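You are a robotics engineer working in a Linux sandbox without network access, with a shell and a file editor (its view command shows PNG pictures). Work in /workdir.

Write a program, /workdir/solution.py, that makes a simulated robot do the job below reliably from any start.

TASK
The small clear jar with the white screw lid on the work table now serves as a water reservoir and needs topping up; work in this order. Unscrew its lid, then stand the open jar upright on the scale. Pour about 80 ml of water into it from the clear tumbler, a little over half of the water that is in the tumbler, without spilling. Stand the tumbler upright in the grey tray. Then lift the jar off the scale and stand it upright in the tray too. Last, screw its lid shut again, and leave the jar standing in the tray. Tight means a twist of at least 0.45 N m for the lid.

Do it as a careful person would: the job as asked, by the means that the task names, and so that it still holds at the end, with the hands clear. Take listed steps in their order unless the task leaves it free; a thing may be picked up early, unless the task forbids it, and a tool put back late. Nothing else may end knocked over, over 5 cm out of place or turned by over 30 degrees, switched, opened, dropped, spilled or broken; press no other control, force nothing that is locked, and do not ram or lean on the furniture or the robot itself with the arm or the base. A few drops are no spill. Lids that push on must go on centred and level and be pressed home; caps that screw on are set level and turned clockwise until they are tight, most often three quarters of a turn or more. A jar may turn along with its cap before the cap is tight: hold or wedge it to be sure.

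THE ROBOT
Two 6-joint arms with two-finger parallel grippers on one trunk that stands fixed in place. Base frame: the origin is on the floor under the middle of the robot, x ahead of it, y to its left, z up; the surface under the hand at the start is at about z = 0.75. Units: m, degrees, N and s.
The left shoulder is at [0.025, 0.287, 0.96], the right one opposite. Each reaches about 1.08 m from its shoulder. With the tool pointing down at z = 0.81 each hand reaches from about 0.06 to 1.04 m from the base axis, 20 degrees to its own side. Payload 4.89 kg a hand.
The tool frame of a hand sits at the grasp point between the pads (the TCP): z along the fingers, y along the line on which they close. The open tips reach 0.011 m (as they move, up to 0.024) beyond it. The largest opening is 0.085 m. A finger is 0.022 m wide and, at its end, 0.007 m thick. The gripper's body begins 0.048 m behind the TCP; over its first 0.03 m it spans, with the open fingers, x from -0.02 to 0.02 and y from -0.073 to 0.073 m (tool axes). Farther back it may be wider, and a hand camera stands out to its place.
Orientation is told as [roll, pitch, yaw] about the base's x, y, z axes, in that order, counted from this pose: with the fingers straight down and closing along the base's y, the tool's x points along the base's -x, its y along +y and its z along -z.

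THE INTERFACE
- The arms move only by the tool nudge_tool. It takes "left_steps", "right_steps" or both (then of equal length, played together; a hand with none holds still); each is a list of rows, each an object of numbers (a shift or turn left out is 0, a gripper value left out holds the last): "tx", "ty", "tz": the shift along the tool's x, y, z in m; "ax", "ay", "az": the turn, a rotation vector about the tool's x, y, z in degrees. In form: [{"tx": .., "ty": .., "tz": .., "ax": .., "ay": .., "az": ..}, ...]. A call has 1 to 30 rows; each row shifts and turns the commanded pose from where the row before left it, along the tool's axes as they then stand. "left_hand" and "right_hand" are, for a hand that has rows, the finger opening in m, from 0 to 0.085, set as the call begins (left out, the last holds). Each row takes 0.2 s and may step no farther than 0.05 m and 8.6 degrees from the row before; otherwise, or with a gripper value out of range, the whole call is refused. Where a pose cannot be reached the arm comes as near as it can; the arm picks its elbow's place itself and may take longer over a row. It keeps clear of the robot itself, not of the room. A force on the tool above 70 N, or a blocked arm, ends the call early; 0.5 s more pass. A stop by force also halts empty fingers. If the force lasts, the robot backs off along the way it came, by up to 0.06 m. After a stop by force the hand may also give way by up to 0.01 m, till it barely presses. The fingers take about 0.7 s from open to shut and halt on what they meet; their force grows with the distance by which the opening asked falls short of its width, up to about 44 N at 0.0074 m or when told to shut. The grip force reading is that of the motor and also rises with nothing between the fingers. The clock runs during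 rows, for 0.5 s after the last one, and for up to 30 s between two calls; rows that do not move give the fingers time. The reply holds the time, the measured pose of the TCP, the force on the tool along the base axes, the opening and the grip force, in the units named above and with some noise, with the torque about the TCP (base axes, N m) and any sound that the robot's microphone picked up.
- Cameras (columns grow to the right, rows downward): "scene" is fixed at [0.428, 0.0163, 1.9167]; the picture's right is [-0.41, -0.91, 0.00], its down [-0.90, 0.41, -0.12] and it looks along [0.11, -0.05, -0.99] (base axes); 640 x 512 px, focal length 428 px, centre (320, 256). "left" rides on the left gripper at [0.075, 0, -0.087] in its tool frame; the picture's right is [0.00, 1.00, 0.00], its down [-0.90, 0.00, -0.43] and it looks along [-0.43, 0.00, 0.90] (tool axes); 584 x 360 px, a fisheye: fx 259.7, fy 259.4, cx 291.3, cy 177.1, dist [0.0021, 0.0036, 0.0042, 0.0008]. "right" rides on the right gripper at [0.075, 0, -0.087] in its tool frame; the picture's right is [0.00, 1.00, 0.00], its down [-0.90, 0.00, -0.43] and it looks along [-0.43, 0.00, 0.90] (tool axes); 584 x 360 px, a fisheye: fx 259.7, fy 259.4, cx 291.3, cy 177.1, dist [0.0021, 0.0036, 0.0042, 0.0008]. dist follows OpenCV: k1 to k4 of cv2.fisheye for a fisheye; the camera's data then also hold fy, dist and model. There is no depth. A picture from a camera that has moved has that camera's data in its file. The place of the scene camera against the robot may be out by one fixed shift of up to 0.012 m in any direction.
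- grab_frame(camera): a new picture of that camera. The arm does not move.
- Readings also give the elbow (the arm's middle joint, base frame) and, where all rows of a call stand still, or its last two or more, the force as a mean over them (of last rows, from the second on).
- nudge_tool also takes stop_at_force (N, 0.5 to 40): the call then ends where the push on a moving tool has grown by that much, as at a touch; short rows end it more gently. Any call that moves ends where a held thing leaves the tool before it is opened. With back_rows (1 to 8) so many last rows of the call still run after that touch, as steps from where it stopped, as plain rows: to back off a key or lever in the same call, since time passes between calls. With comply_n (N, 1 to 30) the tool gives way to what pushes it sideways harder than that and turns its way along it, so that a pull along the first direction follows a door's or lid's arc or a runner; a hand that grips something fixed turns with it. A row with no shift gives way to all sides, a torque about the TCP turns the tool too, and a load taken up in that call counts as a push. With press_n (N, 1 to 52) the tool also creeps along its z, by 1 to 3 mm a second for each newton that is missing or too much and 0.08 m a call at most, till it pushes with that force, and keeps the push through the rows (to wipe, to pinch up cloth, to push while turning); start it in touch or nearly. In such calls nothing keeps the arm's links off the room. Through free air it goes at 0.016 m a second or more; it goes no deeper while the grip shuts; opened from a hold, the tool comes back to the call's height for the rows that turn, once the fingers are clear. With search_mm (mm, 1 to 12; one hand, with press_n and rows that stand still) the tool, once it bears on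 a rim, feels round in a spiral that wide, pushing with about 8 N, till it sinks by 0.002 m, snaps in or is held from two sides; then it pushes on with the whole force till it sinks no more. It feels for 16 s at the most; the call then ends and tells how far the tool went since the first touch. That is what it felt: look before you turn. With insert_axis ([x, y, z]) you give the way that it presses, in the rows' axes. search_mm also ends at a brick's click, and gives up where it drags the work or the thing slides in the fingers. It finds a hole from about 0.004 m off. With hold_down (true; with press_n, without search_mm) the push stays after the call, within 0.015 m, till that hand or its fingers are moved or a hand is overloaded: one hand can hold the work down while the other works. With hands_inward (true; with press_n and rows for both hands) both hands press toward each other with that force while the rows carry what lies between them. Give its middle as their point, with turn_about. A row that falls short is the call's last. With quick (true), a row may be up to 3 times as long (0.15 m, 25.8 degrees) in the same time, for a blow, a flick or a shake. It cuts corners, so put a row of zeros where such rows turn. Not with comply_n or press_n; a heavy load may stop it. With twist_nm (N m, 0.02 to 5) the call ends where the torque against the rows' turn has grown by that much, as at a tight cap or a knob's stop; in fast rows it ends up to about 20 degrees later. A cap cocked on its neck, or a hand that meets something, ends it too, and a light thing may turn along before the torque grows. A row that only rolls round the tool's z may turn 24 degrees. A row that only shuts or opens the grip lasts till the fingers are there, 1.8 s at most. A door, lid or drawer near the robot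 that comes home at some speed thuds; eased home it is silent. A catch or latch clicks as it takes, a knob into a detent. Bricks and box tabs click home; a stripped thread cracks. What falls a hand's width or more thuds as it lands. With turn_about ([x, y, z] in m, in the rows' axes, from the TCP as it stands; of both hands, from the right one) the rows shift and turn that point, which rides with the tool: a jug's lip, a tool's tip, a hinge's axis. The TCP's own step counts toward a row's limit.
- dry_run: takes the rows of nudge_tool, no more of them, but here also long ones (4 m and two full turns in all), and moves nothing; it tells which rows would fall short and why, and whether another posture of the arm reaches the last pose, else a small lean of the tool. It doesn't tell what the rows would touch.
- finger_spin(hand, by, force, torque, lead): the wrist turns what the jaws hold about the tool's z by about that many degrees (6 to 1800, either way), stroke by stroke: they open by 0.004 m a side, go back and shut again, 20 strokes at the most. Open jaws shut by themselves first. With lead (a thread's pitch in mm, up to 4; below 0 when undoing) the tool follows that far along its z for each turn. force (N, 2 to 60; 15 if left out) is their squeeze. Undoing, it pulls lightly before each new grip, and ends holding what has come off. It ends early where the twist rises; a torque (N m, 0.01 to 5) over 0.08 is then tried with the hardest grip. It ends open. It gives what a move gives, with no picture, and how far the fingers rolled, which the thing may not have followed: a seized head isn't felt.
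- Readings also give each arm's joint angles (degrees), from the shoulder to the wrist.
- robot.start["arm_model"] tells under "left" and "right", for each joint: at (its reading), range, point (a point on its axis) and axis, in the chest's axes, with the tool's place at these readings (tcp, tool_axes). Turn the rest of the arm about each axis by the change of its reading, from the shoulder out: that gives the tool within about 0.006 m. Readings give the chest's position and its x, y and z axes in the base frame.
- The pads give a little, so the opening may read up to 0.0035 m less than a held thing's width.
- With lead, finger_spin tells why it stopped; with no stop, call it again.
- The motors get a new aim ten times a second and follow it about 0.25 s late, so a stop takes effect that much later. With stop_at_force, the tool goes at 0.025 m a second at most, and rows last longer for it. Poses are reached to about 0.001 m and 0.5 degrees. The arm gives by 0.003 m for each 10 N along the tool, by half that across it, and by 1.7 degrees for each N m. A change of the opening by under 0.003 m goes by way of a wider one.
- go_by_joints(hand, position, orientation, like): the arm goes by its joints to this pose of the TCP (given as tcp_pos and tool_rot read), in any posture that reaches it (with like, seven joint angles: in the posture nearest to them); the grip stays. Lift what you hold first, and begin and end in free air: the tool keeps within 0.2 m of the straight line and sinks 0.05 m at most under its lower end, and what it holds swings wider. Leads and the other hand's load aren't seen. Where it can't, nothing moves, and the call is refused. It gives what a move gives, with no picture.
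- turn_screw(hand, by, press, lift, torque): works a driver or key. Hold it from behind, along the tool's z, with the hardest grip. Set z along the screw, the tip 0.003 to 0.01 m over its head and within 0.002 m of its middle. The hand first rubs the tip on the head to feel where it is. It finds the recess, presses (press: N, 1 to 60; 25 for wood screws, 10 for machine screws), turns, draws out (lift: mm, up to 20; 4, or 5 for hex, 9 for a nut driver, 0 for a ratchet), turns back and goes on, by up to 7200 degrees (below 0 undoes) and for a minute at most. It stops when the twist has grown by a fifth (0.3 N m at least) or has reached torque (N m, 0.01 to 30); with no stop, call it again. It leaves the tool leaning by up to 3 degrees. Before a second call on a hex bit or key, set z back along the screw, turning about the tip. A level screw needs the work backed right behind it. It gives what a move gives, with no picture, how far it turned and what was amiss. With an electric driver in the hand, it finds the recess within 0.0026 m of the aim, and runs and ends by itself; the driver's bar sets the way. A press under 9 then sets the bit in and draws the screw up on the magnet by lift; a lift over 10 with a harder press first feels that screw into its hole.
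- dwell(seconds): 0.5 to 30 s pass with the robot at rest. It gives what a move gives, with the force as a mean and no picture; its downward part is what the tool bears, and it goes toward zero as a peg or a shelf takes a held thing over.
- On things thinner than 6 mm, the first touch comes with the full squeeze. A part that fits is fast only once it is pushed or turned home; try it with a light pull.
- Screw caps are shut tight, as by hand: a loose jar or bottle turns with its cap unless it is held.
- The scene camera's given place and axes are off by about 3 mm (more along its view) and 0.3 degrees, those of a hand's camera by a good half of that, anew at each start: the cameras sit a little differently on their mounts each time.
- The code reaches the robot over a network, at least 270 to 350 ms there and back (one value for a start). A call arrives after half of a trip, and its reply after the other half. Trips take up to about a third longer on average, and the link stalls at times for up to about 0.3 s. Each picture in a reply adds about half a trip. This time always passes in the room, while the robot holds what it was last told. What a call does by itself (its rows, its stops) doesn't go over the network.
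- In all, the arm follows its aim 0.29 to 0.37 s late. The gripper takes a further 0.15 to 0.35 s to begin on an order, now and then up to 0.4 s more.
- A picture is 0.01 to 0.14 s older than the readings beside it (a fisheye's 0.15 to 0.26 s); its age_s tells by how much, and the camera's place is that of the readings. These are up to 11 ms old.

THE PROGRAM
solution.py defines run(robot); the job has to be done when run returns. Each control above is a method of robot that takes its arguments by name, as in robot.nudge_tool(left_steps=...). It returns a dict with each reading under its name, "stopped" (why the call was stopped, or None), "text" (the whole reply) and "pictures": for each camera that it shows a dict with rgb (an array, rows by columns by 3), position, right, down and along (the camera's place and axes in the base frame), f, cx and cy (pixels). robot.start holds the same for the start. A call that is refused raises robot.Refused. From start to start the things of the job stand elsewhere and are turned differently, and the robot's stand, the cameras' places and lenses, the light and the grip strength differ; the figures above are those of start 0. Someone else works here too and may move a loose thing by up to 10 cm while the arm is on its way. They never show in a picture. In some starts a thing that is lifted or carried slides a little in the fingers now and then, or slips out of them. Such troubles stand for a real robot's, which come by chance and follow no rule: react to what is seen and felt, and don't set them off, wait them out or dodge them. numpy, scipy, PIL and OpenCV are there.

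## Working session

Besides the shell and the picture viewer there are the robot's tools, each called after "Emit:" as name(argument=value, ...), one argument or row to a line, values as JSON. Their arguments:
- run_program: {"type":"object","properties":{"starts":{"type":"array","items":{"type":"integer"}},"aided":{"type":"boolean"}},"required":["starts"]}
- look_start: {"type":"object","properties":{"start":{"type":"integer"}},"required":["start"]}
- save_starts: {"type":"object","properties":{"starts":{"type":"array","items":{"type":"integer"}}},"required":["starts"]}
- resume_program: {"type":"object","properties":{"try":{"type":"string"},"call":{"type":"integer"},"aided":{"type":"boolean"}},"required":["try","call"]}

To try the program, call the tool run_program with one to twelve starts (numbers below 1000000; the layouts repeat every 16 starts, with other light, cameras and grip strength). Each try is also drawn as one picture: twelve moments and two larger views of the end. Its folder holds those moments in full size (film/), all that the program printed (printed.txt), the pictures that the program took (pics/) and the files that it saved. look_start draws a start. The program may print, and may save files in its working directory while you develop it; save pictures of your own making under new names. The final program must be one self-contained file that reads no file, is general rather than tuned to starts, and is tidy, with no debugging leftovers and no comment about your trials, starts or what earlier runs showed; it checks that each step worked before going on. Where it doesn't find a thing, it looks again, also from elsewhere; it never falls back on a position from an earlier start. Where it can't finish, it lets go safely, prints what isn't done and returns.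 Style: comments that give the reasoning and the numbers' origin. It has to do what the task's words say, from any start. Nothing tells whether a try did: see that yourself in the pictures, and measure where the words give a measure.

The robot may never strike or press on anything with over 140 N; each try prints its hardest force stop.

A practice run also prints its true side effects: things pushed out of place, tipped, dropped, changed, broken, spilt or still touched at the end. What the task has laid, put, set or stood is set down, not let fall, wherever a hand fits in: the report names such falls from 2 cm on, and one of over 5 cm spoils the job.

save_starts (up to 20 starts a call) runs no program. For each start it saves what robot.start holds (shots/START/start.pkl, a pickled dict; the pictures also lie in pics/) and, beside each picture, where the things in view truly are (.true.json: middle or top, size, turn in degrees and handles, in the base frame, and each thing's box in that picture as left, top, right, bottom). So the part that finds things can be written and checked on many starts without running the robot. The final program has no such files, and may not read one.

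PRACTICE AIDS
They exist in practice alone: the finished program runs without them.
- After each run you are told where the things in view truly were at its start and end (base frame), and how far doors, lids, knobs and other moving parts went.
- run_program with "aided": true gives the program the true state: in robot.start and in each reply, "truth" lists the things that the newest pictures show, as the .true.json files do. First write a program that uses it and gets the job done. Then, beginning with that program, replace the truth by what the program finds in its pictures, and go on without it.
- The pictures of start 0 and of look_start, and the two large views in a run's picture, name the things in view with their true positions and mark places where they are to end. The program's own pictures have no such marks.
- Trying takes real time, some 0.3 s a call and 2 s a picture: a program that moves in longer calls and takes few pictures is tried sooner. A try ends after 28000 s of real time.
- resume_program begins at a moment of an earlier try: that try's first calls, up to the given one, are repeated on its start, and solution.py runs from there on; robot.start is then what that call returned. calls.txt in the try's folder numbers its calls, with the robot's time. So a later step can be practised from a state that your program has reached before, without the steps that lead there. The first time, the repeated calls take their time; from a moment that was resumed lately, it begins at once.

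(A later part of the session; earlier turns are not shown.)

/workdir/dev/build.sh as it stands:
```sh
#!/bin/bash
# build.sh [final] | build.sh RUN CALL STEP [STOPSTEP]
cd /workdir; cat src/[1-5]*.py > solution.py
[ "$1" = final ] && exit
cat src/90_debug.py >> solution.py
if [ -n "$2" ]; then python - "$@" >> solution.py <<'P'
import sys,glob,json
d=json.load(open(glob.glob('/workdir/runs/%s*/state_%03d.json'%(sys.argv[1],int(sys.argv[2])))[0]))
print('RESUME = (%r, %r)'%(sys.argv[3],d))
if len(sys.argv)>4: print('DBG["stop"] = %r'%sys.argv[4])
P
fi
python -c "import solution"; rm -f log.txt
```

```bash
cd /workdir; cat src/30_sight.py src/35_models.py
```

```text
# ----------------------------------------------------------------------------------------------------------------
# Sight. The things are clear or white on a white table, so they are found by their outlines: a model's edges are
# projected into the picture, and the pose wins at which the picture has edges that run the same way.
# ----------------------------------------------------------------------------------------------------------------

def blurred(image, sigma):
    return cv2.GaussianBlur(image, (0, 0), sigma)


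class View:
    """A picture with its camera, and maps of its edges and tones."""

    def __init__(self, picture, eye=None):
        self.picture = picture
        self.axes = np.array([picture[k] for k in ("right", "down", "along")], float)
        self.eye = np.array(picture["position"] if eye is None else eye, float)
        # On a log scale an edge counts the same in light and in shade; the 30 keeps the grain of dark parts down.
        image = blurred(np.log(picture["rgb"].astype(np.float32) + 30), 0.7)
        grey = image.mean(2)
        table = grey > np.percentile(grey, 90) - 0.3
        gx, gy = (cv2.Sobel(image, cv2.CV_32F, a, 1 - a) / 8 for a in (1, 0))
        energy = (gx * gx + gy * gy).sum(2)
        floor = 3 * np.median(energy[table]) + 2e-5
        # The direction is kept as a doubled angle, so that light-on-dark and dark-on-light count alike. Each edge
        # is scaled to the strongest one next to it, so that a faint one counts as much as a bold one, and to the
        # slope that is left after a wide blur, which puts down soft shadows.
        soft = (blurred(gx, 4.0) ** 2 + blurred(gy, 4.0) ** 2).sum(2)
        scale = cv2.dilate(energy, np.ones((5, 5))) + floor + 3 * soft
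        # Tones count from the table's: lid and table are alike, and the tray is 0.35 to 0.55 darker.
        tint = image - np.median(image[table], 0)
        pale = np.clip((0.3 - np.ptp(tint, axis=2)) / 0.1, 0, 1) * np.clip((tint.mean(2) + 0.8) / 0.2, 0, 1)
        dark_line = cv2.morphologyEx(grey, cv2.MORPH_BLACKHAT, np.ones((9, 9)))
        self.maps = {"edges": np.dstack([(gx * gx - gy * gy).sum(2), 2 * (gx * gy).sum(2)]) / scale[..., None],
                     "pale": pale,
                     "blank": pale / (1 + energy / (floor + 5e-4)),
                     "grey": np.clip(2 - np.abs(tint.mean(2) + 0.45) / 0.17, 0.5, 1),
                     "dark line": cv2.dilate(np.clip(dark_line / 0.15, 0, 1), np.ones((3, 3)))}
        self.softened = {}

    def pixels(self, points):
        """Column and row of points in the base frame, counted from the middle of the first pixel."""
        c = self.picture
        x, y, z = np.moveaxis((points - self.eye) @ self.axes.T, -1, 0)
        if c.get("model") == "fisheye":
            r = np.hypot(x, y) + 1e-9
            angle = np.minimum(np.arctan2(r, z), 1.5)
            gain = angle * np.polyval(np.r_[c["dist"][::-1], 1], angle * angle) / r
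        else:
            gain = 1 / z
        return c["cx"] - 0.5 + c["f"] * gain * x, c["cy"] - 0.5 + c.get("fy", c["f"]) * gain * y

    def sample(self, name, u, v, blur):
        if (name, blur) not in self.softened:
            self.softened[name, blur] = blurred(np.float32(self.maps[name]), blur)
        return cv2.remap(self.softened[name, blur], np.float32(u), np.float32(v), cv2.INTER_LINEAR)

    def tone(self, name, points, blur):
        return self.sample(name, *self.pixels(points), blur if blur > 1 else 0.4)

    def agreement(self, points, tangents, thickness, blur):
        """For each model point, about -1 to 1: how well an edge in the picture runs along its tangent. A point in
        the middle of a rod looks for the edge at the rod's side."""
        u, v = self.pixels(points)
        u2, v2 = self.pixels(points + 0.001 * tangents)
        length = np.hypot(u2 - u, v2 - v) + 1e-9
        nx, ny = (v2 - v) / length, (u - u2) / length
        aside = thickness * self.picture["f"] / np.linalg.norm(points - self.eye, axis=-1)
        edges = self.sample("edges", u + aside * nx, v + aside * ny, blur) * np.hypot(1, blur / 1.1)
        return edges[..., 0] * (nx * nx - ny * ny) + edges[..., 1] * 2 * nx * ny


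def grid(*ticks):
    return np.stack(np.meshgrid(*ticks, indexing="ij"), -1).reshape(-1, len(ticks))


def near(pose, reach):
    """Ranges round a place, and round a yaw as far as moves an edge 0.1 m from the middle by reach."""
    return [(v - r, v + r) for v, r in zip(pose, (reach, reach, 600 * reach))]


def climb(score, start, steps, halvings):
    """Go uphill from start over a star of neighbours, halving the steps at each top. Gives the score and the top."""
    star = grid(*[[0, -1, 1]] * len(start)) * steps
    for _ in range(halvings):
        for _ in range(8):
            scores = score(start + star)
            start = start + star[scores.argmax()]
            if scores.argmax() == 0:
                break
        star = star / 2
    return float(scores.max()), start


def search(view, score, ranges, steps, middle, keep=8):
    """Try a grid of poses, climb from its best peaks, and give them as (score, pose), the best first.
    score(poses, blur) rates poses; the blur is matched to the grid's step as it looks at the point middle, so
    that no peak falls through."""
    ticks = [np.arange(low, high + step / 2, step) for (low, high), step in zip(ranges, steps)]
    poses = grid(*ticks)
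    pixels_a_step = steps[0] * view.picture["f"] / norm(middle - view.eye)
    blur = float(np.clip(np.round(0.9 * pixels_a_step) / 2, 0.8, 4.0))
    coarse = np.concatenate([score(part, blur) for part in np.array_split(poses, 1 + len(poses) // 2000)])
    cube = coarse.reshape([len(t) for t in ticks])
    peaks = np.flatnonzero(cube == ndimage.maximum_filter(cube, 3))
    found = []
    for pose in poses[peaks[np.argsort(-coarse[peaks])[:keep]]]:
        _, pose = climb(lambda p: score(p, blur), pose, np.array(steps) / 2, 2)
        found.append(climb(lambda p: score(p, 0.8), pose, np.array(steps) / 4, 4))
    return sorted(found, key=lambda f: -f[0])


def arc(radius, height, count, span=360.0, thickness=0.0):
    """Part of a level circle on a vessel, its middle facing the camera.
    Rows: radius, height, angle, side (0 here), thickness."""
    angles = np.radians(span) * ((np.arange(count) + 0.5) / count - 0.5)
    return np.array([[radius, height, a, 0, thickness] for a in angles])


def walls(low, high, count):
    """The two silhouette lines of a vessel (side 1 and -1), between two (radius, height)."""
    return np.array([[r, h, 0, side, 0] for r, h in np.linspace(low, high, count) for side in (1, -1)])


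class Round:
    """The looks of a round thing: its size, its edges, and places at which it shows a certain tone. A score of
    sure lies between what it gets in a close picture (0.3 to 0.5) and what anything else gets."""

    def __init__(self, radius, height, sure, edges, tone=None, tone_at=np.zeros((0, 5))):
        self.radius, self.height, self.sure = radius, height, sure
        self.rows, self.count, self.tone = np.vstack(edges + [tone_at]), sum(map(len, edges)), tone

    def rate(self, view, feet, blur, axes=UP):
        """How well it fits the picture, for many places of its foot."""
        radius, height, angle, side, thickness = self.rows.T
        axes = np.broadcast_to(axes, feet.shape)
        toward = view.eye - feet
        toward -= axes * (toward * axes).sum(1, keepdims=True)
        distance = np.linalg.norm(toward, axis=1, keepdims=True) + 1e-9
        u, w, axes = (toward / distance)[:, None], np.cross(axes, toward / distance)[:, None], axes[:, None]
        angle = (angle + side * np.arccos(np.minimum(radius / distance, 1)))[..., None]
        points = feet[:, None] + radius[:, None] * (np.cos(angle) * u + np.sin(angle) * w) + height[:, None] * axes
        tangents = np.where(side[:, None] == 0, np.cos(angle) * w - np.sin(angle) * u, axes)
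        n = self.count
        score = view.agreement(points[:, :n], tangents[:, :n], thickness[:n], blur).mean(1)
        return score * view.tone(self.tone, points[:, n:], blur).mean(1) if self.tone else score

    def search(self, view, ranges, step, floor):
        """Where it stands upright; a pose is (x, y), and floor(poses) tells the height of what it stands on."""
        return search(view, lambda xy, blur: self.rate(view, np.c_[xy, floor(xy)], blur),
                      ranges, (step, step), at(np.mean(ranges, 1), TABLE + self.height / 2))

    def search_held(self, view, foot, axis, p, R):
        """Where it is in a hand at (p, R), near the given foot and axis. Between two flat pads it can only slide
        ahead and down, and swivel about the tool's y; and its top cannot be below the fingertips. Gives the score,
        the foot and the axis."""
        fingertips = p + np.array([[x, 0, tip_reach(2 * self.radius)] for x in (-0.011, 0.011)]) @ R.T
        lowest = self.height + ((foot - fingertips) @ axis).max()

        def placed(poses):
            swivel = Rotation.from_rotvec(np.radians(poses[:, 2:]) * R[:, 1])
            return p + swivel.apply(foot - p + poses[:, :2] @ [np.cross(R[:, 1], axis), -axis]), swivel.apply(axis)

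        def rate(poses, blur):
            # Seen from above a swivel hardly shows, so it must earn its keep by 0.003 a degree.
            feet, axes = placed(poses)
            return self.rate(view, feet, blur, axes) - 0.003 * np.abs(poses[:, 2]) - (poses[:, 1] > lowest)
        fits = (search(view, rate, [(-0.002, 0.002), (-0.002, 0.002), (-2, 2)], (0.001, 0.001, 2.0), p, 1)[0],
                search(view, rate, [(-0.012, 0.012), (-0.018, lowest), (-32, 32)], (0.002, 0.002, 4.0), p, 4)[0])
        # It is taken to have slid only if that fits clearly better.
        score, pose = fits[fits[1][0] > fits[0][0] + 0.04]
        return score, *(v[0] for v in placed(pose[None]))


def line(a, b, count):
    """Points on a straight edge. Rows: the point and its tangent."""
    a, b = np.array(a, float), np.array(b, float)
    return np.c_[np.linspace(a, b, count), np.tile((b - a) / norm(b - a), (count, 1))]


def rectangle(half, z, count, x=0.0):
    """The four sides of a level rectangle, without its rounded corners."""
    a, b = 0.8 * np.array(half)
    return np.vstack([side for s in (1, -1) for side in (
        line([x + s * half[0], -b, z], [x + s * half[0], b, z], count),
        line([x - a, s * half[1], z], [x + a, s * half[1], z], count))])


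class Flat:
    """The looks of a low thing with straight edges, whose pose is (x, y, yaw)."""

    def __init__(self, edges, tone=None, tone_at=np.zeros((0, 6))):
        self.rows, self.count, self.tone = np.vstack(edges + [tone_at]), sum(map(len, edges)), tone

    def rate(self, view, poses, blur):
        c, s = np.cos(np.radians(poses[:, 2:])), np.sin(np.radians(poses[:, 2:]))
        points, tangents = (np.stack([c * x - s * y, s * x + c * y, z + 0 * c], -1)
                            for x, y, z in (self.rows.T[:3], self.rows.T[3:]))
        points[..., :2] += poses[:, None, :2]
        n = self.count
        score = view.agreement(points[:, :n], tangents[:, :n], 0.0, blur).mean(1)
        return score * view.tone(self.tone, points[:, n:], blur).mean(1) if self.tone else score

    def search(self, view, ranges, step):
        return search(view, lambda poses, blur: self.rate(view, poses, blur), ranges, (step, step, 600 * step),
                      at(np.mean(ranges, 1), TABLE))


# The edges that each thing shows, measured in close pictures; heights count from its foot.
LID_EDGES = np.vstack([arc(0.0303, 0.0155, 28), arc(0.0305, 0.0, 8, 150), walls((0.0307, 0.004), (0.0307, 0.012), 2)])
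LID_TOP = np.vstack([arc(0.02, 0.0155, 8), arc(0.008, 0.0155, 4)])
ON_JAR, FAR_SIDE = np.array([0, LID_SHUT, 0, 0, 0]), np.array([0, 0, np.pi, 0, 0])
EITHER_WAY_UP = [arc(0.0303, LID_H, 14, 170), arc(0.0283, LID_H, 20, 240) + FAR_SIDE]      # a lid's upper edge
BODY_EDGES = [walls((0.0361, 0.012), (0.0361, 0.085), 7), arc(0.034, 0.004, 5, 140),
              arc(0.0362, 0.0505, 5, 140), arc(0.032, 0.0937, 4, 140)]                     # the label's two edges
BEAD_EDGES = [arc(0.029, 0.1034, 24, thickness=s * 0.00145) for s in (1, -1)]              # the ring under the thread
RIM_EDGES = [arc(TUMBLER_R, 0.0914, 20, thickness=s * 0.0008) for s in (1, -1)]
GLASS_EDGES = [walls((0.0362, 0.008), (0.0394, 0.08), 7), arc(0.0363, 0.003, 6, 140)]
LID = Round(LID_R, LID_H, 0.2, [LID_EDGES], "blank", LID_TOP)
HELD_LID = Round(LID_R, LID_H, 0.25, [LID_EDGES])                                          # the hand shades its top
FALLEN_LID = Round(LID_R, LID_H, 0.2, EITHER_WAY_UP, "pale", arc(0.012, 0.002, 8))
SHUT_JAR = Round(JAR_R, LID_SHUT + LID_H, 0.18, BODY_EDGES + [LID_EDGES + ON_JAR], "blank", LID_TOP + ON_JAR)
OPEN_JAR = Round(JAR_R, JAR_H, 0.25, BODY_EDGES + BEAD_EDGES)
TUMBLER = Round(TUMBLER_R, TUMBLER_H, 0.18, RIM_EDGES + GLASS_EDGES, "dark line", arc(TUMBLER_R, 0.0914, 20))
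DISPLAY = Flat([rectangle(DISPLAY_HALF, SCALE_TOP, 10)])
SCALE = Flat([rectangle(SCALE_HALF, SCALE_TOP, 8), rectangle(DISPLAY_HALF, SCALE_TOP, 2, DISPLAY_X)])
TRAY = Flat([rectangle(TRAY_HALF, TRAY_RIM, 7), rectangle(TRAY_HALF - 0.003, TRAY_FLOOR, 4)],
            "grey", rectangle(TRAY_HALF / 2, TRAY_FLOOR, 3))

# The edges of the open fingers that a hand's own camera sees, in the tool frame.
FINGER_EDGES = np.vstack([edge for s in (1, -1) for edge in (
    line([0.011, s * 0.0445, -0.022], [0.011, s * 0.0445, 0.004], 6),
    line([0.011, s * 0.04975, -0.022], [0.011, s * 0.04975, 0.004], 6),
    line([-0.011, s * 0.0432, -0.02], [-0.011, s * 0.0432, 0.003], 6),
    line([0.008, s * 0.0425, 0.0096], [-0.008, s * 0.0425, 0.0096], 6),
    line([0.011, s * 0.0435, 0.0078], [0.011, s * 0.0485, 0.0078], 4))])

# The display's digits at 1 mm a character, averaged from close pictures of it.
FONT = """
....++++.......+++.......+++++......+++++.........+++....++++++++.....++++.....++++++++....+++++......+++++...
..+#####+.....+###+....++#####+....#######+......+###+..+#######+...+######...+########+..+######+...+#####+..
.+##+++##+..+#####+....+##++###+..+##++####......####+..+##+...+....###++##+...+++++###+.+##+.+###..+##+++##+.
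.+##...+##..+++###+...+##+...##+..+#+...###.....+####+..+##........+##...+++........+##..###...+##+.##+...+##.
.##+...+##.....+##+.....+....###........+##....+#####+..+##........##+.............+##+..###...+##+.##+...+##+
.##+...+##+....+##+.........+##+.......+##+....##++##+..+###+#++...##+++++.........###...+##+..##+.+##+...+##+
+##+...+##+....+##+.........###+.....+###+....+#+.+##+..########+..########+......+##+....+######...###...+##+
.##+...+##+....+##+.......+###+......+###+...+#+..+##+..+##+++###+.###+++###......##+.....+######+..+###++###+
.##+...+##+....+##+......+###+........++##+..##+..+##+........+##+.###...+##+....+##+....+##+..###...+#######+
.##+...+##+....+##+.....+###+...........+##++###++####+........###.##+...+##+....###....+##+...+##+....++.+##+
.###...+##.....+##+....+##+.......++....+##+###########.......+##+.##+...+##+...+##+....+##+...+###.......+##.
.+##+..###.....+##+....###+......+###...+##+.+++++###+..+##+..+##+.+##+..+##+...+##+.....##+...+##+.+#+...##+.
..###+###+..+++####++.+####+++++..+########.......+##+..+###+###+...###+###+....+##+.....+##+++###..+###+###+.
..+#####+...+########++#########+..+######+.......+##+...+#####+....+#####+.....+##+......+######+...+#####+..
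....+++......+++++++...+++..+++......+++............+......+++.........+++.......++.........+++........+++....
"""
DIGITS = np.hsplit(np.array([[".+#".index(c) for c in row] for row in FONT.split()], float), 10)


def camera_mount(picture, p, R):
    """Where a hand's camera truly sits, in the tool frame, from how it sees its own open fingers. The given place
    is off by up to 4 mm, and the lid has to meet the neck within about 1 mm."""
    view = View(picture)
    points, tangents = p + FINGER_EDGES[:, :3] @ R.T, FINGER_EDGES[:, 3:] @ R.T

    def rate(errors, blur):
        return view.agreement(points - (errors @ R.T)[:, None], tangents, 0.0, blur).mean(1)
    score, error = search(view, rate, [(-0.006, 0.006)] * 3, (0.001,) * 3, p, 3)[0]
    return (view.eye - p) @ R + (error if score > 0.45 else 0)


def locate(find, views, ranges, step, enough, allowed):
    """The pose of a thing that may be hidden in some of the views, or None. find is its model's search. One view's
    best guesses are tried in all of them, and the two best scores must add up to enough. The scene camera, which
    comes first, is up to 0.016 off, so a hand's camera gives the pose if it sees the thing nearly as well."""
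    for first in views:
        found = []
        for guess in [pose for _, pose in find(first, ranges, step) if allowed(pose)][:3]:
            scores, poses = zip(*[find(view, near(guess, 0.016), 0.004)[0] for view in views])
            found.append((sum(sorted(scores)[-2:]), poses[np.argmax((scores[0] - 0.1,) + scores[1:])]))
        score, pose = max((f for f in found if allowed(f[1])), key=lambda f: f[0], default=(0, None))
        if score > enough:
            return pose
    return None


def bare_spots(views, spots):
    """Those spots round which some view shows nothing but table, out to 0.06."""
    disc = np.array([r * heading(a) for r in (0.012, 0.024, 0.036, 0.048, 0.06) for a in range(0, 360, 10)])
    points = np.c_[spots, np.full(len(spots), TABLE)][:, None] + disc
    blank = np.max([view.tone("blank", points, 0.8) for view in views], 0)
    return spots[np.percentile(blank, 2, axis=1) > 0.6]


def read_display(view, pose):
    """The three digits in the display that lies near this pose, or None. Their cells are 11.2 mm apart."""
    score, (x, y, yaw) = DISPLAY.search(view, near(pose, 0.018), 0.003)[0]
    grey = np.float32(view.picture["rgb"].mean(2))
    cell = grid(np.linspace(0.009, -0.005, 15), np.linspace(0.005, -0.005, 11), [0.0])
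    shifts = grid(np.linspace(-0.001, 0.001, 5), np.linspace(-0.001, 0.001, 5), [0.0])
    font = np.array([(d - d.mean()).ravel() / norm(d - d.mean()) for d in DIGITS])
    number = 0
    for middle in (0.0201, 0.0089, -0.0023):
        points = at((x, y), SCALE_TOP) + (cell + shifts[:, None] + [0, middle, 0]) @ turn(UP, yaw).T
        ink = -cv2.remap(grey, *map(np.float32, view.pixels(points)), cv2.INTER_LINEAR)
        ink -= ink.mean(1, keepdims=True)
        likeness = (ink @ font.T / (np.linalg.norm(ink, axis=1, keepdims=True) + 1e-9)).max(0)
        if score < 0.35 or likeness.max() < 0.7:      # a display scores about 0.7, and the right digit over 0.8
            return None
        number = 10 * number + int(likeness.argmax())
    return number
```

```bash
cd /workdir; bash dev/build.sh; tail -3 solution.py; ls runs | tail -5; df -h . | tail -1
```

```text
Job.attempt = attempt
def run(robot):
    DBG['job'] = Job(Spy(robot)); DBG['job'].run(); log('end')
037_start61010
037_start61011
038_start61002
039_start61000
040_start61004
/dev/vda        252G  4.9G   77G   6% /
```

Emit:
run_program(
  starts=[72000,72001,72002,72003,72004,72005,72006,72007,72008,72009,72010,72011],
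)

```text
start 72000: the program ran to its end; ended at 425 s after 157 calls; force stops 0; side effects: none; picture: runs/041_start72000/film.png
truly, at the start (base frame, m): silica gel jar middle [0.506, -0.427, 0.809], turned 172.0 degrees; kitchen scale pan top [0.728, 0.06, 0.768], turned -90.0 degrees; tumbler middle [0.385, 0.084, 0.796], turned 74.0 degrees; print tray top [0.937, 0.137, 0.753], turned -86.0 degrees; lid middle [0.506, -0.427, 0.864], turned 172.0 degrees; pliers middle [0.688, -0.407, 0.758], turned -20.0 degrees; sanding block middle [0.66, -0.52, 0.765], turned 5.0 degrees
truly, at the end (base frame, m): silica gel jar middle [0.909, 0.103, 0.813], turned -101.0 degrees; kitchen scale pan top [0.728, 0.06, 0.768], turned -90.0 degrees; tumbler middle [0.913, 0.21, 0.8], turned 71.0 degrees; print tray top [0.937, 0.137, 0.753], turned -86.0 degrees; sanding block middle [0.66, -0.52, 0.765], turned 5.0 degrees; pliers middle [0.688, -0.407, 0.758], turned -20.0 degrees; marker pen middle [0.645, -0.66, 0.759], turned -78.0 degrees; sponge middle [0.835, -0.535, 0.766]; scrap cup middle [0.79, -0.67, 0.783], turned -90.0 degrees; printed gear middle [0.64, -0.182, 0.759], turned -56.0 degrees; printed gear middle [0.688, -0.175, 0.759], turned -73.0 degrees; printed gear middle [0.66, -0.13, 0.759], turned -90.0 degrees; rubber stamp middle [0.65, -0.8, 0.789], turned -90.0 degrees
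truly, parts that move: kitchen scale tare button slides from 0 (shut) to 2 (open) mm: -0 at the start, -0 to -0 on the way, -0 at the end
The tumbler has slipped or shifted; taking it again.
Poured 84 ml of 80.
Done.

start 72001: the program ran to its end; ended at 413 s after 146 calls; force stops 0; side effects: none; picture: runs/041_start72001/film.png
truly, at the start (base frame, m): silica gel jar middle [0.401, -0.178, 0.809], turned -79.0 degrees; kitchen scale pan top [0.728, 0.11, 0.768], turned -90.0 degrees; tumbler middle [0.458, 0.12, 0.796], turned -22.0 degrees; print tray top [0.935, 0.23, 0.753], turned -90.0 degrees; lid middle [0.401, -0.178, 0.864], turned -79.0 degrees; printed gear middle [0.64, -0.132, 0.759], turned -56.0 degrees; printed gear middle [0.66, -0.08, 0.759], turned -90.0 degrees; printed gear middle [0.688, -0.125, 0.759], turned -73.0 degrees; hex key middle [0.7, 0.31, 0.752], turned -10.0 degrees; pliers middle [0.688, -0.358, 0.758], turned -20.0 degrees; kitchen scale tare button middle [0.624, 0.055, 0.769], slid to -0.0 (shut 0.0, open 0.002); kitchen scale middle [0.71, 0.11, 0.759], turned -90.0 degrees
truly, at the end (base frame, m): silica gel jar middle [0.906, 0.196, 0.813], turned -7.0 degrees; kitchen scale pan top [0.728, 0.11, 0.768], turned -90.0 degrees; tumbler middle [0.916, 0.303, 0.8], turned -21.0 degrees; print tray top [0.935, 0.23, 0.753], turned -90.0 degrees; sanding block middle [0.66, -0.47, 0.765], turned 5.0 degrees; pliers middle [0.688, -0.358, 0.758], turned -20.0 degrees; marker pen middle [0.645, -0.61, 0.759], turned -78.0 degrees; sponge middle [0.835, -0.485, 0.766]; scrap cup middle [0.79, -0.62, 0.783], turned -90.0 degrees; printed gear middle [0.64, -0.132, 0.759], turned -56.0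 degrees; printed gear middle [0.688, -0.125, 0.759], turned -73.0 degrees; hex key middle [0.7, 0.31, 0.752], turned -10.0 degrees
truly, parts that move: kitchen scale tare button slides from 0 (shut) to 2 (open) mm: -0 at the start, -0 to -0 on the way, -0 at the end
Poured 81 ml of 80.
Done.

start 72002: the program ran to its end; ended at 422 s after 160 calls; force stops 0; side effects: none; picture: runs/041_start72002/film.png
truly, at the start (base frame, m): silica gel jar middle [0.366, -0.283, 0.809], turned -3.0 degrees; kitchen scale pan top [0.728, 0.01, 0.768], turned -90.0 degrees; tumbler middle [0.468, 0.052, 0.796], turned 129.0 degrees; print tray top [0.935, 0.13, 0.753], turned -90.0 degrees; lid middle [0.366, -0.283, 0.864], turned -3.0 degrees; kitchen scale tare button middle [0.624, -0.045, 0.769], slid to -0.0 (shut 0.0, open 0.002)
truly, at the end (base frame, m): silica gel jar middle [0.905, 0.097, 0.813], turned 90.0 degrees; kitchen scale pan top [0.728, 0.01, 0.768], turned -90.0 degrees; tumbler middle [0.919, 0.206, 0.8], turned 131.0 degrees; print tray top [0.935, 0.13, 0.753], turned -90.0 degrees; pliers middle [0.688, -0.458, 0.758], turned -20.0 degrees; sanding block middle [0.66, -0.57, 0.765], turned 5.0 degrees; printed gear middle [0.64, -0.232, 0.759], turned -56.0 degrees; printed gear middle [0.688, -0.225, 0.759], turned -73.0 degrees; sponge middle [0.835, -0.585, 0.766]; marker pen middle [0.645, -0.71, 0.759], turned -78.0 degrees; printed gear middle [0.66, -0.18, 0.759], turned -90.0 degrees; scrap cup middle [0.79, -0.72, 0.783], turned -90.0 degrees; support scrap middle [0.782, -0.734, 0.76], turned -50.0 degrees; support scrap middle [0.807, -0.72, 0.76], turned -10.0 degrees; printed block middle [0.835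, -0.19, 0.761], turned -86.0 degrees
truly, parts that move: kitchen scale tare button slides from 0 (shut) to 2 (open) mm: -0 at the start, -0 to -0 on the way, -0 at the end
Poured 79 ml of 80.
Done.

start 72003: the program ran to its end; ended at 262 s after 92 calls; force stops 0; side effects: none; picture: runs/041_start72003/film.png
truly, at the start (base frame, m): silica gel jar middle [0.434, -0.3, 0.809], turned -170.0 degrees; kitchen scale pan top [0.728, 0.06, 0.768], turned -90.0 degrees; tumbler middle [0.48, 0.128, 0.796], turned -138.0 degrees; print tray top [0.933, 0.224, 0.753], turned -95.0 degrees; lid middle [0.434, -0.3, 0.864], turned -170.0 degrees; hex key middle [0.7, 0.26, 0.752], turned -10.0 degrees; kitchen scale middle [0.71, 0.06, 0.759], turned -90.0 degrees; kitchen scale tare button middle [0.624, 0.005, 0.769], slid to -0.0 (shut 0.0, open 0.002); printed gear middle [0.64, -0.182, 0.759], turned -56.0 degrees; printed gear middle [0.66, -0.13, 0.759], turned -90.0 degrees; printed gear middle [0.688, -0.175, 0.759], turned -73.0 degrees
truly, at the end (base frame, m): silica gel jar middle [0.696, 0.048, 0.827], turned -78.0 degrees; kitchen scale pan top [0.728, 0.06, 0.768], turned -90.0 degrees; tumbler middle [0.48, 0.128, 0.796], turned -138.0 degrees; print tray top [0.933, 0.224, 0.753], turned -95.0 degrees; kitchen scale middle [0.71, 0.06, 0.759], turned -90.0 degrees; printed gear middle [0.66, -0.13, 0.759], turned -90.0 degrees; printed gear middle [0.688, -0.175, 0.759], turned -73.0 degrees; printed gear middle [0.64, -0.182, 0.759], turned -56.0 degrees; hex key middle [0.7, 0.26, 0.752], turned -10.0 degrees; printed block middle [0.835, -0.14, 0.761], turned -86.0 degrees; lid middle [0.42, 0.261, 0.757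], turned 162.0 degrees
truly, parts that move: kitchen scale tare button slides from 0 (shut) to 2 (open) mm: -0 at the start, -0 to -0 on the way, -0 at the end
Stopped: the jar did not come to stand. Not done: stand the jar on the scale, pour the water, stand the tumbler in the tray, stand the jar in the tray, screw the lid shut, leave the jar in the tray.

start 72004: the program ran to its end; ended at 409 s after 150 calls; force stops 0; side effects: none; picture: runs/041_start72004/film.png
truly, at the start (base frame, m): silica gel jar middle [0.54, -0.245, 0.809], turned -50.0 degrees; kitchen scale pan top [0.728, 0.01, 0.768], turned -90.0 degrees; tumbler middle [0.453, -0.025, 0.796], turned 68.0 degrees; print tray top [0.957, 0.087, 0.753], turned -84.0 degrees; lid middle [0.54, -0.245, 0.864], turned -50.0 degrees; printed gear middle [0.64, -0.232, 0.759], turned -56.0 degrees; printed gear middle [0.688, -0.225, 0.759], turned -73.0 degrees; printed gear middle [0.66, -0.18, 0.759], turned -90.0 degrees; pliers middle [0.688, -0.458, 0.758], turned -20.0 degrees; printed block middle [0.835, -0.19, 0.761], turned -86.0 degrees; kitchen scale tare button middle [0.624, -0.045, 0.769], slid to -0.0 (shut 0.0, open 0.002); hex key middle [0.7, 0.21, 0.752], turned -10.0 degrees; sanding block middle [0.66, -0.57, 0.765], turned 5.0 degrees
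truly, at the end (base frame, m): silica gel jar middle [0.933, 0.048, 0.813], turned 28.0 degrees; kitchen scale pan top [0.728, 0.01, 0.768], turned -90.0 degrees; tumbler middle [0.93, 0.158, 0.8], turned 79.0 degrees; print tray top [0.957, 0.087, 0.753], turned -84.0 degrees; pliers middle [0.688, -0.458, 0.758], turned -20.0 degrees; sanding block middle [0.66, -0.57, 0.765], turned 5.0 degrees; printed gear middle [0.64, -0.232, 0.759], turned -56.0 degrees; printed gear middle [0.688, -0.225, 0.759], turned -73.0 degrees; sponge middle [0.835, -0.585, 0.766]; marker pen middle [0.645, -0.71, 0.759], turned -78.0 degrees; printed gear middle [0.66, -0.18, 0.759], turned -90.0 degrees; scrap cup middle [0.79, -0.72, 0.783], turned -90.0 degrees; support scrap middle [0.782, -0.734, 0.76], turned -50.0 degrees; support scrap middle [0.807, -0.72, 0.76], turned -10.0 degrees; printed block middle [0.835, -0.19, 0.761], turned -86.0 degrees
truly, parts that move: kitchen scale tare button slides from 0 (shut) to 2 (open) mm: -0 at the start, -0 to -0 on the way, -0 at the end
The jar has slipped or shifted; taking it again.
Poured 79 ml of 80.
Done.

start 72005: the program ran to its end; ended at 382 s after 138 calls; force stops 0; side effects: none; picture: runs/041_start72005/film.png
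truly, at the start (base frame, m): silica gel jar middle [0.397, -0.016, 0.809], turned 168.0 degrees; kitchen scale pan top [0.728, 0.06, 0.768], turned -90.0 degrees; tumbler middle [0.533, 0.029, 0.796], turned 180.0 degrees; print tray top [0.935, 0.18, 0.753], turned -90.0 degrees; lid middle [0.397, -0.016, 0.864], turned 168.0 degrees; printed gear middle [0.64, -0.182, 0.759], turned -56.0 degrees; printed gear middle [0.66, -0.13, 0.759], turned -90.0 degrees; printed gear middle [0.688, -0.175, 0.759], turned -73.0 degrees; kitchen scale tare button middle [0.624, 0.005, 0.769], slid to -0.0 (shut 0.0, open 0.002); hex key middle [0.7, 0.26, 0.752], turned -10.0 degrees
truly, at the end (base frame, m): silica gel jar middle [0.907, 0.148, 0.813], turned 174.0 degrees; kitchen scale pan top [0.728, 0.06, 0.768], turned -90.0 degrees; tumbler middle [0.914, 0.254, 0.8], turned -157.0 degrees; sanding block middle [0.66, -0.52, 0.765], turned 5.0 degrees; pliers middle [0.688, -0.407, 0.758], turned -20.0 degrees; marker pen middle [0.645, -0.66, 0.759], turned -78.0 degrees; sponge middle [0.835, -0.535, 0.766]; scrap cup middle [0.79, -0.67, 0.783], turned -90.0 degrees; printed gear middle [0.64, -0.182, 0.759], turned -56.0 degrees; support scrap middle [0.782, -0.684, 0.76], turned -50.0 degrees; support scrap middle [0.807, -0.67, 0.76], turned -10.0 degrees; printed gear middle [0.688, -0.175, 0.759], turned -73.0 degrees; printed gear middle [0.66, -0.13, 0.759], turned -90.0 degrees; rubber stamp middle [0.65, -0.8, 0.789], turned -90.0 degrees
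truly, parts that move: kitchen scale tare button slides from 0 (shut) to 2 (open) mm: -0 at the start, -0 to -0 on the way, -0 at the end
Poured 85 ml of 80.
Done.

start 72006: the program ran to its end; ended at 449 s after 160 calls; force stops 0; side effects: none; picture: runs/041_start72006/film.png
truly, at the start (base frame, m): silica gel jar middle [0.644, -0.302, 0.809], turned 169.0 degrees; kitchen scale pan top [0.728, 0.06, 0.768], turned -90.0 degrees; tumbler middle [0.443, 0.022, 0.796], turned -69.0 degrees; print tray top [0.935, 0.18, 0.753], turned -90.0 degrees; lid middle [0.644, -0.302, 0.864], turned 169.0 degrees; kitchen scale tare button middle [0.624, 0.005, 0.769], slid to -0.0 (shut 0.0, open 0.002); kitchen scale middle [0.71, 0.06, 0.759], turned -90.0 degrees; hex key middle [0.7, 0.26, 0.752], turned -10.0 degrees; printed gear middle [0.64, -0.182, 0.759], turned -56.0 degrees; printed gear middle [0.66, -0.13, 0.759], turned -90.0 degrees; printed gear middle [0.688, -0.175, 0.759], turned -73.0 degrees
truly, at the end (base frame, m): silica gel jar middle [0.905, 0.146, 0.813], turned -121.0 degrees; kitchen scale pan top [0.729, 0.06, 0.768], turned -90.0 degrees; tumbler middle [0.92, 0.251, 0.8], turned -70.0 degrees; sanding block middle [0.66, -0.52, 0.765], turned 5.0 degrees; pliers middle [0.688, -0.408, 0.758], turned -20.0 degrees; marker pen middle [0.645, -0.66, 0.759], turned -78.0 degrees; sponge middle [0.835, -0.535, 0.766]; scrap cup middle [0.79, -0.67, 0.783], turned -90.0 degrees; printed gear middle [0.64, -0.182, 0.759], turned -56.0 degrees; printed gear middle [0.688, -0.175, 0.759], turned -73.0 degrees; printed gear middle [0.66, -0.13, 0.759], turned -90.0 degrees
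truly, parts that move: kitchen scale tare button slides from 0 (shut) to 2 (open) mm: -0 at the start, -0 to -0 on the way, -0 at the end
The tumbler has slipped or shifted; taking it again.
Poured 81 ml of 80.
Done.

start 72007: the program ran to its end; ended at 424 s after 151 calls; force stops 0; side effects: none; picture: runs/041_start72007/film.png
truly, at the start (base frame, m): silica gel jar middle [0.535, -0.259, 0.809], turned -16.0 degrees; kitchen scale pan top [0.728, 0.11, 0.768], turned -90.0 degrees; tumbler middle [0.361, 0.129, 0.796], turned 139.0 degrees; print tray top [0.935, 0.23, 0.753], turned -90.0 degrees; lid middle [0.535, -0.259, 0.864], turned -16.0 degrees; printed gear middle [0.64, -0.132, 0.759], turned -56.0 degrees; printed gear middle [0.688, -0.125, 0.759], turned -73.0 degrees; printed gear middle [0.66, -0.08, 0.759], turned -90.0 degrees; pliers middle [0.688, -0.358, 0.758], turned -20.0 degrees; kitchen scale tare button middle [0.624, 0.055, 0.769], slid to -0.0 (shut 0.0, open 0.002); sanding block middle [0.66, -0.47, 0.765], turned 5.0 degrees; hex key middle [0.7, 0.31, 0.752], turned -10.0 degrees
truly, at the end (base frame, m): silica gel jar middle [0.904, 0.196, 0.813], turned 44.0 degrees; kitchen scale pan top [0.728, 0.11, 0.768], turned -90.0 degrees; tumbler middle [0.916, 0.305, 0.8], turned 124.0 degrees; print tray top [0.935, 0.23, 0.753], turned -90.0 degrees; sanding block middle [0.66, -0.47, 0.765], turned 5.0 degrees; pliers middle [0.688, -0.358, 0.758], turned -20.0 degrees; marker pen middle [0.645, -0.61, 0.759], turned -78.0 degrees; sponge middle [0.835, -0.485, 0.766]; scrap cup middle [0.79, -0.62, 0.783], turned -90.0 degrees; printed gear middle [0.64, -0.132, 0.759], turned -56.0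 degrees; printed gear middle [0.688, -0.125, 0.759], turned -73.0 degrees; hex key middle [0.7, 0.31, 0.752], turned -10.0 degrees
truly, parts that move: kitchen scale tare button slides from 0 (shut) to 2 (open) mm: -0 at the start, -0 to -0 on the way, -0 at the end
Poured 79 ml of 80.
Done.

start 72008: the program ran to its end; ended at 379 s after 133 calls; force stops 0; side effects: none; picture: runs/041_start72008/film.png
truly, at the start (base frame, m): silica gel jar middle [0.488, -0.085, 0.809], turned 107.0 degrees; kitchen scale pan top [0.728, 0.11, 0.768], turned -90.0 degrees; tumbler middle [0.522, 0.282, 0.796], turned -100.0 degrees; print tray top [0.953, 0.183, 0.753], turned 79.0 degrees; lid middle [0.488, -0.085, 0.864], turned 107.0 degrees; printed gear middle [0.64, -0.132, 0.759], turned -56.0 degrees; printed gear middle [0.66, -0.08, 0.759], turned -90.0 degrees; printed gear middle [0.688, -0.125, 0.759], turned -73.0 degrees
truly, at the end (base frame, m): silica gel jar middle [0.919, 0.155, 0.813], turned 107.0 degrees; kitchen scale pan top [0.728, 0.11, 0.768], turned -90.0 degrees; tumbler middle [0.947, 0.257, 0.8], turned -125.0 degrees; sanding block middle [0.66, -0.47, 0.765], turned 5.0 degrees; pliers middle [0.688, -0.357, 0.758], turned -20.0 degrees; marker pen middle [0.645, -0.61, 0.759], turned -78.0 degrees; sponge middle [0.835, -0.485, 0.766]; scrap cup middle [0.79, -0.62, 0.783], turned -90.0 degrees; support scrap middle [0.782, -0.634, 0.76], turned -50.0 degrees; support scrap middle [0.807, -0.62, 0.76], turned -10.0 degrees; rubber stamp middle [0.65, -0.75, 0.789], turned -90.0 degrees; printed gear middle [0.64, -0.132, 0.759], turned -56.0 degrees; printed gear middle [0.688, -0.125, 0.759],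 turned -73.0 degrees; hex key middle [0.7, 0.31, 0.752], turned -10.0 degrees
truly, parts that move: kitchen scale tare button slides from 0 (shut) to 2 (open) mm: -0 at the start, -0 to -0 on the way, -0 at the end
Poured 80 ml of 80.
Done.

start 72009: the program ran to its end; ended at 417 s after 154 calls; force stops 0; side effects: none; picture: runs/041_start72009/film.png
truly, at the start (base frame, m): silica gel jar middle [0.462, 0.042, 0.809], turned -120.0 degrees; kitchen scale pan top [0.678, 0.06, 0.768], turned -90.0 degrees; tumbler middle [0.357, 0.163, 0.796], turned 156.0 degrees; print tray top [0.904, 0.127, 0.753], turned -89.0 degrees; lid middle [0.462, 0.042, 0.864], turned -120.0 degrees; printed gear middle [0.59, -0.182, 0.759], turned -56.0 degrees; printed gear middle [0.61, -0.13, 0.759], turned -90.0 degrees; printed gear middle [0.638, -0.175, 0.759], turned -73.0 degrees; kitchen scale tare button middle [0.574, 0.005, 0.769], slid to -0.0 (shut 0.0, open 0.002); hex key middle [0.65, 0.26, 0.752], turned -10.0 degrees; pliers middle [0.638, -0.408, 0.758], turned -20.0 degrees; printed block middle [0.785, -0.14, 0.761], turned -86.0 degrees
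truly, at the end (base frame, m): silica gel jar middle [0.882, 0.09, 0.813], turned -148.0 degrees; kitchen scale pan top [0.678, 0.06, 0.768], turned -90.0 degrees; tumbler middle [0.885, 0.197, 0.8], turned 139.0 degrees; sanding block middle [0.61, -0.52, 0.765], turned 5.0 degrees; pliers middle [0.638, -0.408, 0.758], turned -20.0 degrees; sponge middle [0.785, -0.535, 0.766]; marker pen middle [0.595, -0.66, 0.759], turned -78.0 degrees; scrap cup middle [0.74, -0.67, 0.783], turned -90.0 degrees; printed gear middle [0.59, -0.182, 0.759], turned -56.0 degrees; printed gear middle [0.638, -0.175, 0.759], turned -73.0 degrees; printed gear middle [0.61, -0.13, 0.759], turned -90.0 degrees; rubber stamp middle [0.6, -0.8, 0.789], turned -90.0 degrees
truly, parts that move: kitchen scale tare button slides from 0 (shut) to 2 (open) mm: -0 at the start, -0 to -0 on the way, -0 at the end
Poured 80 ml of 80.
Done.

start 72010: the program ran to its end; ended at 397 s after 139 calls; force stops 0; side effects: none; picture: runs/041_start72010/film.png
truly, at the start (base frame, m): silica gel jar middle [0.593, -0.053, 0.809], turned 173.0 degrees; kitchen scale pan top [0.778, 0.01, 0.768], turned -90.0 degrees; tumbler middle [0.411, 0.053, 0.796], turned -67.0 degrees; print tray top [0.985, 0.13, 0.753], turned -90.0 degrees; lid middle [0.593, -0.053, 0.864], turned 173.0 degrees; kitchen scale tare button middle [0.674, -0.045, 0.769], slid to -0.0 (shut 0.0, open 0.002); printed gear middle [0.69, -0.232, 0.759], turned -56.0 degrees; printed gear middle [0.71, -0.18, 0.759], turned -90.0 degrees; printed gear middle [0.738, -0.225, 0.759], turned -73.0 degrees; hex key middle [0.75, 0.21, 0.752], turned -10.0 degrees
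truly, at the end (base frame, m): silica gel jar middle [0.962, 0.093, 0.813], turned -155.0 degrees; kitchen scale pan top [0.778, 0.01, 0.768], turned -90.0 degrees; tumbler middle [0.967, 0.203, 0.8], turned -64.0 degrees; print tray top [0.985, 0.13, 0.753], turned -90.0 degrees; pliers middle [0.738, -0.457, 0.758], turned -20.0 degrees; sanding block middle [0.71, -0.57, 0.765], turned 5.0 degrees; printed gear middle [0.69, -0.232, 0.759], turned -56.0 degrees; printed gear middle [0.738, -0.225, 0.759], turned -73.0 degrees; marker pen middle [0.695, -0.71, 0.759], turned -78.0 degrees; printed gear middle [0.71, -0.18, 0.759], turned -90.0 degrees; sponge middle [0.885, -0.585, 0.766]; scrap cup middle [0.84, -0.72, 0.783], turned -90.0 degrees
truly, parts that move: kitchen scale tare button slides from 0 (shut) to 2 (open) mm: -0 at the start, -0 to -0 on the way, -0 at the end
Poured 79 ml of 80.
Done.

start 72011: the program ran to its end; ended at 419 s after 148 calls; force stops 0; side effects: none; picture: runs/041_start72011/film.png
truly, at the start (base frame, m): silica gel jar middle [0.414, -0.327, 0.809], turned -18.0 degrees; kitchen scale pan top [0.728, 0.06, 0.768], turned -90.0 degrees; tumbler middle [0.59, 0.264, 0.796], turned -173.0 degrees; print tray top [0.94, 0.192, 0.753], turned -91.0 degrees; lid middle [0.414, -0.327, 0.864], turned -18.0 degrees; kitchen scale tare button middle [0.624, 0.005, 0.769], slid to -0.0 (shut 0.0, open 0.002); hex key middle [0.7, 0.26, 0.752], turned -10.0 degrees; kitchen scale middle [0.71, 0.06, 0.759], turned -90.0 degrees; printed gear middle [0.64, -0.182, 0.759], turned -56.0 degrees; printed gear middle [0.66, -0.13, 0.759], turned -90.0 degrees; printed gear middle [0.688, -0.175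, 0.759], turned -73.0 degrees
truly, at the end (base frame, m): silica gel jar middle [0.911, 0.157, 0.813], turned 89.0 degrees; kitchen scale pan top [0.728, 0.06, 0.768], turned -90.0 degrees; tumbler middle [0.922, 0.263, 0.8], turned -134.0 degrees; sanding block middle [0.66, -0.52, 0.765], turned 5.0 degrees; pliers middle [0.688, -0.408, 0.758], turned -20.0 degrees; marker pen middle [0.645, -0.66, 0.759], turned -78.0 degrees; sponge middle [0.835, -0.535, 0.766]; scrap cup middle [0.79, -0.67, 0.783], turned -90.0 degrees; printed gear middle [0.64, -0.182, 0.759], turned -56.0 degrees; printed gear middle [0.688, -0.175, 0.759], turned -73.0 degrees; support scrap middle [0.807, -0.67, 0.76], turned -10.0 degrees; printed gear middle [0.66, -0.13, 0.759], turned -90.0 degrees; rubber stamp middle [0.65, -0.8, 0.789], turned -90.0 degrees
truly, parts that move: kitchen scale tare button slides from 0 (shut) to 2 (open) mm: -0 at the start, -0 to -0 on the way, -0 at the end
Poured 80 ml of 80.
Done.
```

```bash
cd /workdir; grep -n "=====" runs/041_start72003/log.txt; sed -n '/===== jar_to_scale/,$p' runs/041_start72003/log.txt | grep -v PIC | cut -c1-220
```

```text
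1:[  0   0.0] ===== survey
7:[  0   0.0] ===== open_jar
79:[ 54 157.6] ===== jar_to_scale
[ 54 157.6] ===== jar_to_scale
[ 55 162.3]   L 12  p [0.5184, 0.471, 1.1212] w 0.0852 F [0.4, -0.2, 1.1] Tz 0.0  
[ 56 166.0]   L 0  p [0.6203, 0.4505, 1.0496] w 0.0852 F [-0.6, 1.4, 0.2] Tz -0.05  
[ 57 168.5]   R 5  p [0.5103, -0.1059, 0.8664] w 0.0718 F [-0.2, -0.1, -2.4] Tz -0.02  
[ 58 170.3] dwell {'left_contact_force': [0.2, -0.4, -0.1], 'left_mean force': [0.06, 0.03, -0.02], 'right_contact_force': [0.3, -0.4, -1.8], 'right_mean force': [-0.1, 0.17, -1.84]}
[ 59 176.5]   R 19 {'stop_at_force': 0.5} p [0.6043, -0.0283, 0.8668] w 0.0723 F [0.1, 0.3, -1.1] Tz -0.05 STOP stopped in row 8 (right hand): the force on the tool changed by as muc 
[ 60 176.5] search_held (0.27, 'foot', [0.6504, -0.0066, 0.7569], 'shift', [0.0415, 0.0196, -0.0317], 'lean', [-24.0, -11.4]) cpu 0.8
[ 61 180.0]   R 5  p [0.6049, -0.0277, 0.9026] w 0.0654 F [-0.1, 0.3, -1.9] Tz 0.03  
[ 62 181.7]   R 3  p [0.6048, -0.0277, 0.9129] w 0.0654 F [0.2, 0.9, -1.6] Tz 0.0  
[ 63 183.7] dwell {'left_contact_force': [0.0, -0.6, -0.9], 'left_mean force': [0.0, -0.11, 0.23], 'right_contact_force': [-0.6, -0.7, -2.6], 'right_mean force': [-0.12, -0.17, -1.58]}
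[ 64 193.1]   R 16 {'stop_at_force': 0.5} p [0.7338, 0.0609, 0.9105] w 0.0654 F [0.2, -0.1, -1.8] Tz -0.01  
[ 65 195.1] dwell {'left_contact_force': [0.0, 0.2, 0.4], 'left_mean force': [0.24, 0.06, 0.0], 'right_contact_force': [-0.4, 0.3, -1.5], 'right_mean force': [-0.07, -0.18, -1.72]}
[ 66 197.5]   R 7 {'stop_at_force': 5} p [0.7335, 0.0612, 0.8944] w 0.0654 F [0.5, -0.3, -2.0] Tz 0.0  
[ 67 202.9]   R 22 {'stop_at_force': 3.0} p [0.7333, 0.0612, 0.8686] w 0.0654 F [0.5, 0.0, -2.5] Tz 0.01  
[ 68 202.9] search_held (0.25, 'foot', [0.7279, 0.0584, 0.7485], 'shift', [-0.0009, -0.0005, 0.001], 'lean', [-0.1, -0.1]) cpu 0.6
[ 69 206.3]   R 5  p [0.7332, 0.0608, 0.9089] w 0.0654 F [-1.0, -0.1, -1.8] Tz 0.04  
[ 70 208.1] dwell {'left_contact_force': [0.4, 0.0, 0.1], 'left_mean force': [0.21, -0.23, 0.12], 'right_contact_force': [0.0, -0.2, -2.3], 'right_mean force': [-0.14, 0.03, -1.86]}
[ 71 210.4]   R 6 {'stop_at_force': 0.5} p [0.7345, 0.0612, 0.9091] w 0.0654 F [-1.3, 0.1, -2.0] Tz -0.05  
[ 72 212.3] dwell {'left_contact_force': [-0.2, 0.1, 0.9], 'left_mean force': [-0.27, -0.06, 0.01], 'right_contact_force': [-1.4, -0.8, -3.0], 'right_mean force': [-0.17, -0.03, -1.89]}
[ 73 214.7]   R 7 {'stop_at_force': 5} p [0.7336, 0.0602, 0.8931] w 0.0654 F [-0.5, 0.1, -2.1] Tz 0.01  
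[ 74 220.2]   R 22 {'stop_at_force': 3.0} p [0.7347, 0.0611, 0.8681] w 0.0654 F [-0.1, 0.2, -1.6] Tz -0.02  
[ 75 220.2] search_held (0.24, 'foot', [0.7288, 0.0571, 0.7477], 'shift', [-0.0004, -0.0002, -0.0003], 'lean', [0.2, 0.4]) cpu 0.5
[ 76 223.5]   R 5  p [0.7355, 0.0613, 0.9089] w 0.0654 F [0.4, 0.2, -2.2] Tz 0.01  
[ 77 225.4] dwell {'left_contact_force': [0.3, 0.6, -0.8], 'left_mean force': [0.09, 0.01, 0.26], 'right_contact_force': [0.2, -0.5, -2.2], 'right_mean force': [-0.15, 0.06, -1.67]}
[ 78 227.7]   R 6 {'stop_at_force': 0.5} p [0.7339, 0.0608, 0.9078] w 0.0654 F [0.7, 0.5, -3.1] Tz -0.01  
[ 79 229.5] dwell {'left_contact_force': [-0.2, 0.1, -0.1], 'left_mean force': [0.03, 0.16, -0.04], 'right_contact_force': [-0.1, -0.6, -1.3], 'right_mean force': [0.17, 0.08, -1.78]}
[ 80 231.8]   R 6 {'stop_at_force': 5} p [0.7338, 0.0612, 0.8937] w 0.0654 F [-0.9, 0.9, -2.2] Tz -0.02  
[ 81 237.2]   R 22 {'stop_at_force': 3.0} p [0.7331, 0.0602, 0.8681] w 0.0654 F [-1.1, -0.8, -1.4] Tz 0.02  
[ 82 237.2] search_held (0.28, 'foot', [0.727, 0.0573, 0.747], 'shift', [-0.0006, -0.0003, -0.0007], 'lean', [0.2, -0.1]) cpu 0.5
[ 83 240.5]   R 5  p [0.7336, 0.0607, 0.9097] w 0.0654 F [0.3, 0.3, -1.4] Tz 0.02  
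[ 84 242.5] dwell {'left_contact_force': [-1.0, 0.4, -0.8], 'left_mean force': [0.08, -0.06, -0.22], 'right_contact_force': [0.4, -1.4, -1.2], 'right_mean force': [-0.09, -0.15, -1.73]}
[ 85 244.7]   R 6 {'stop_at_force': 0.5} p [0.7349, 0.0621, 0.9093] w 0.0654 F [0.6, 0.3, -1.3] Tz -0.01  
[ 86 246.6] dwell {'left_contact_force': [0.4, -0.2, 0.0], 'left_mean force': [-0.29, 0.11, -0.01], 'right_contact_force': [-0.6, 1.4, 0.0], 'right_mean force': [0.2, -0.07, -1.65]}
[ 87 248.8]   R 6 {'stop_at_force': 5} p [0.7347, 0.062, 0.8941] w 0.0654 F [-0.9, -0.2, -0.7] Tz 0.0  
[ 88 254.3]   R 22 {'stop_at_force': 3.0} p [0.7353, 0.0617, 0.8702] w 0.0654 F [0.4, -0.4, -2.0] Tz -0.02  
[ 89 254.3] search_held (0.26, 'foot', [0.7291, 0.0587, 0.7491], 'shift', [-0.0007, -0.0003, 0.0], 'lean', [0.3, -0.0]) cpu 0.5
[ 89 254.3] PRINT Stopped: the jar did not come to stand. Not done: stand the jar on the scale, pour the water, stand the tumbler in the tray, stand the jar in the tray, screw the lid shut, leave the jar in the tray.
[ 90 257.3]   R 4 {'stop_at_force': 3.0} p [0.7344, 0.0616, 0.8656] w 0.0654 F [0.4, 1.0, -2.6] Tz -0.01  
[ 91 259.0]   R 1 {'right_hand': 0.085} p [0.7344, 0.0616, 0.866] w 0.0852 F [-1.5, 0.6, 1.2] Tz -0.01  
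[ 92 261.5]   R 7  p [0.6729, 0.0292, 0.8791] w 0.0852 F [-0.9, 0.1, 0.1] Tz -0.01  
[ 92 261.5] end
```

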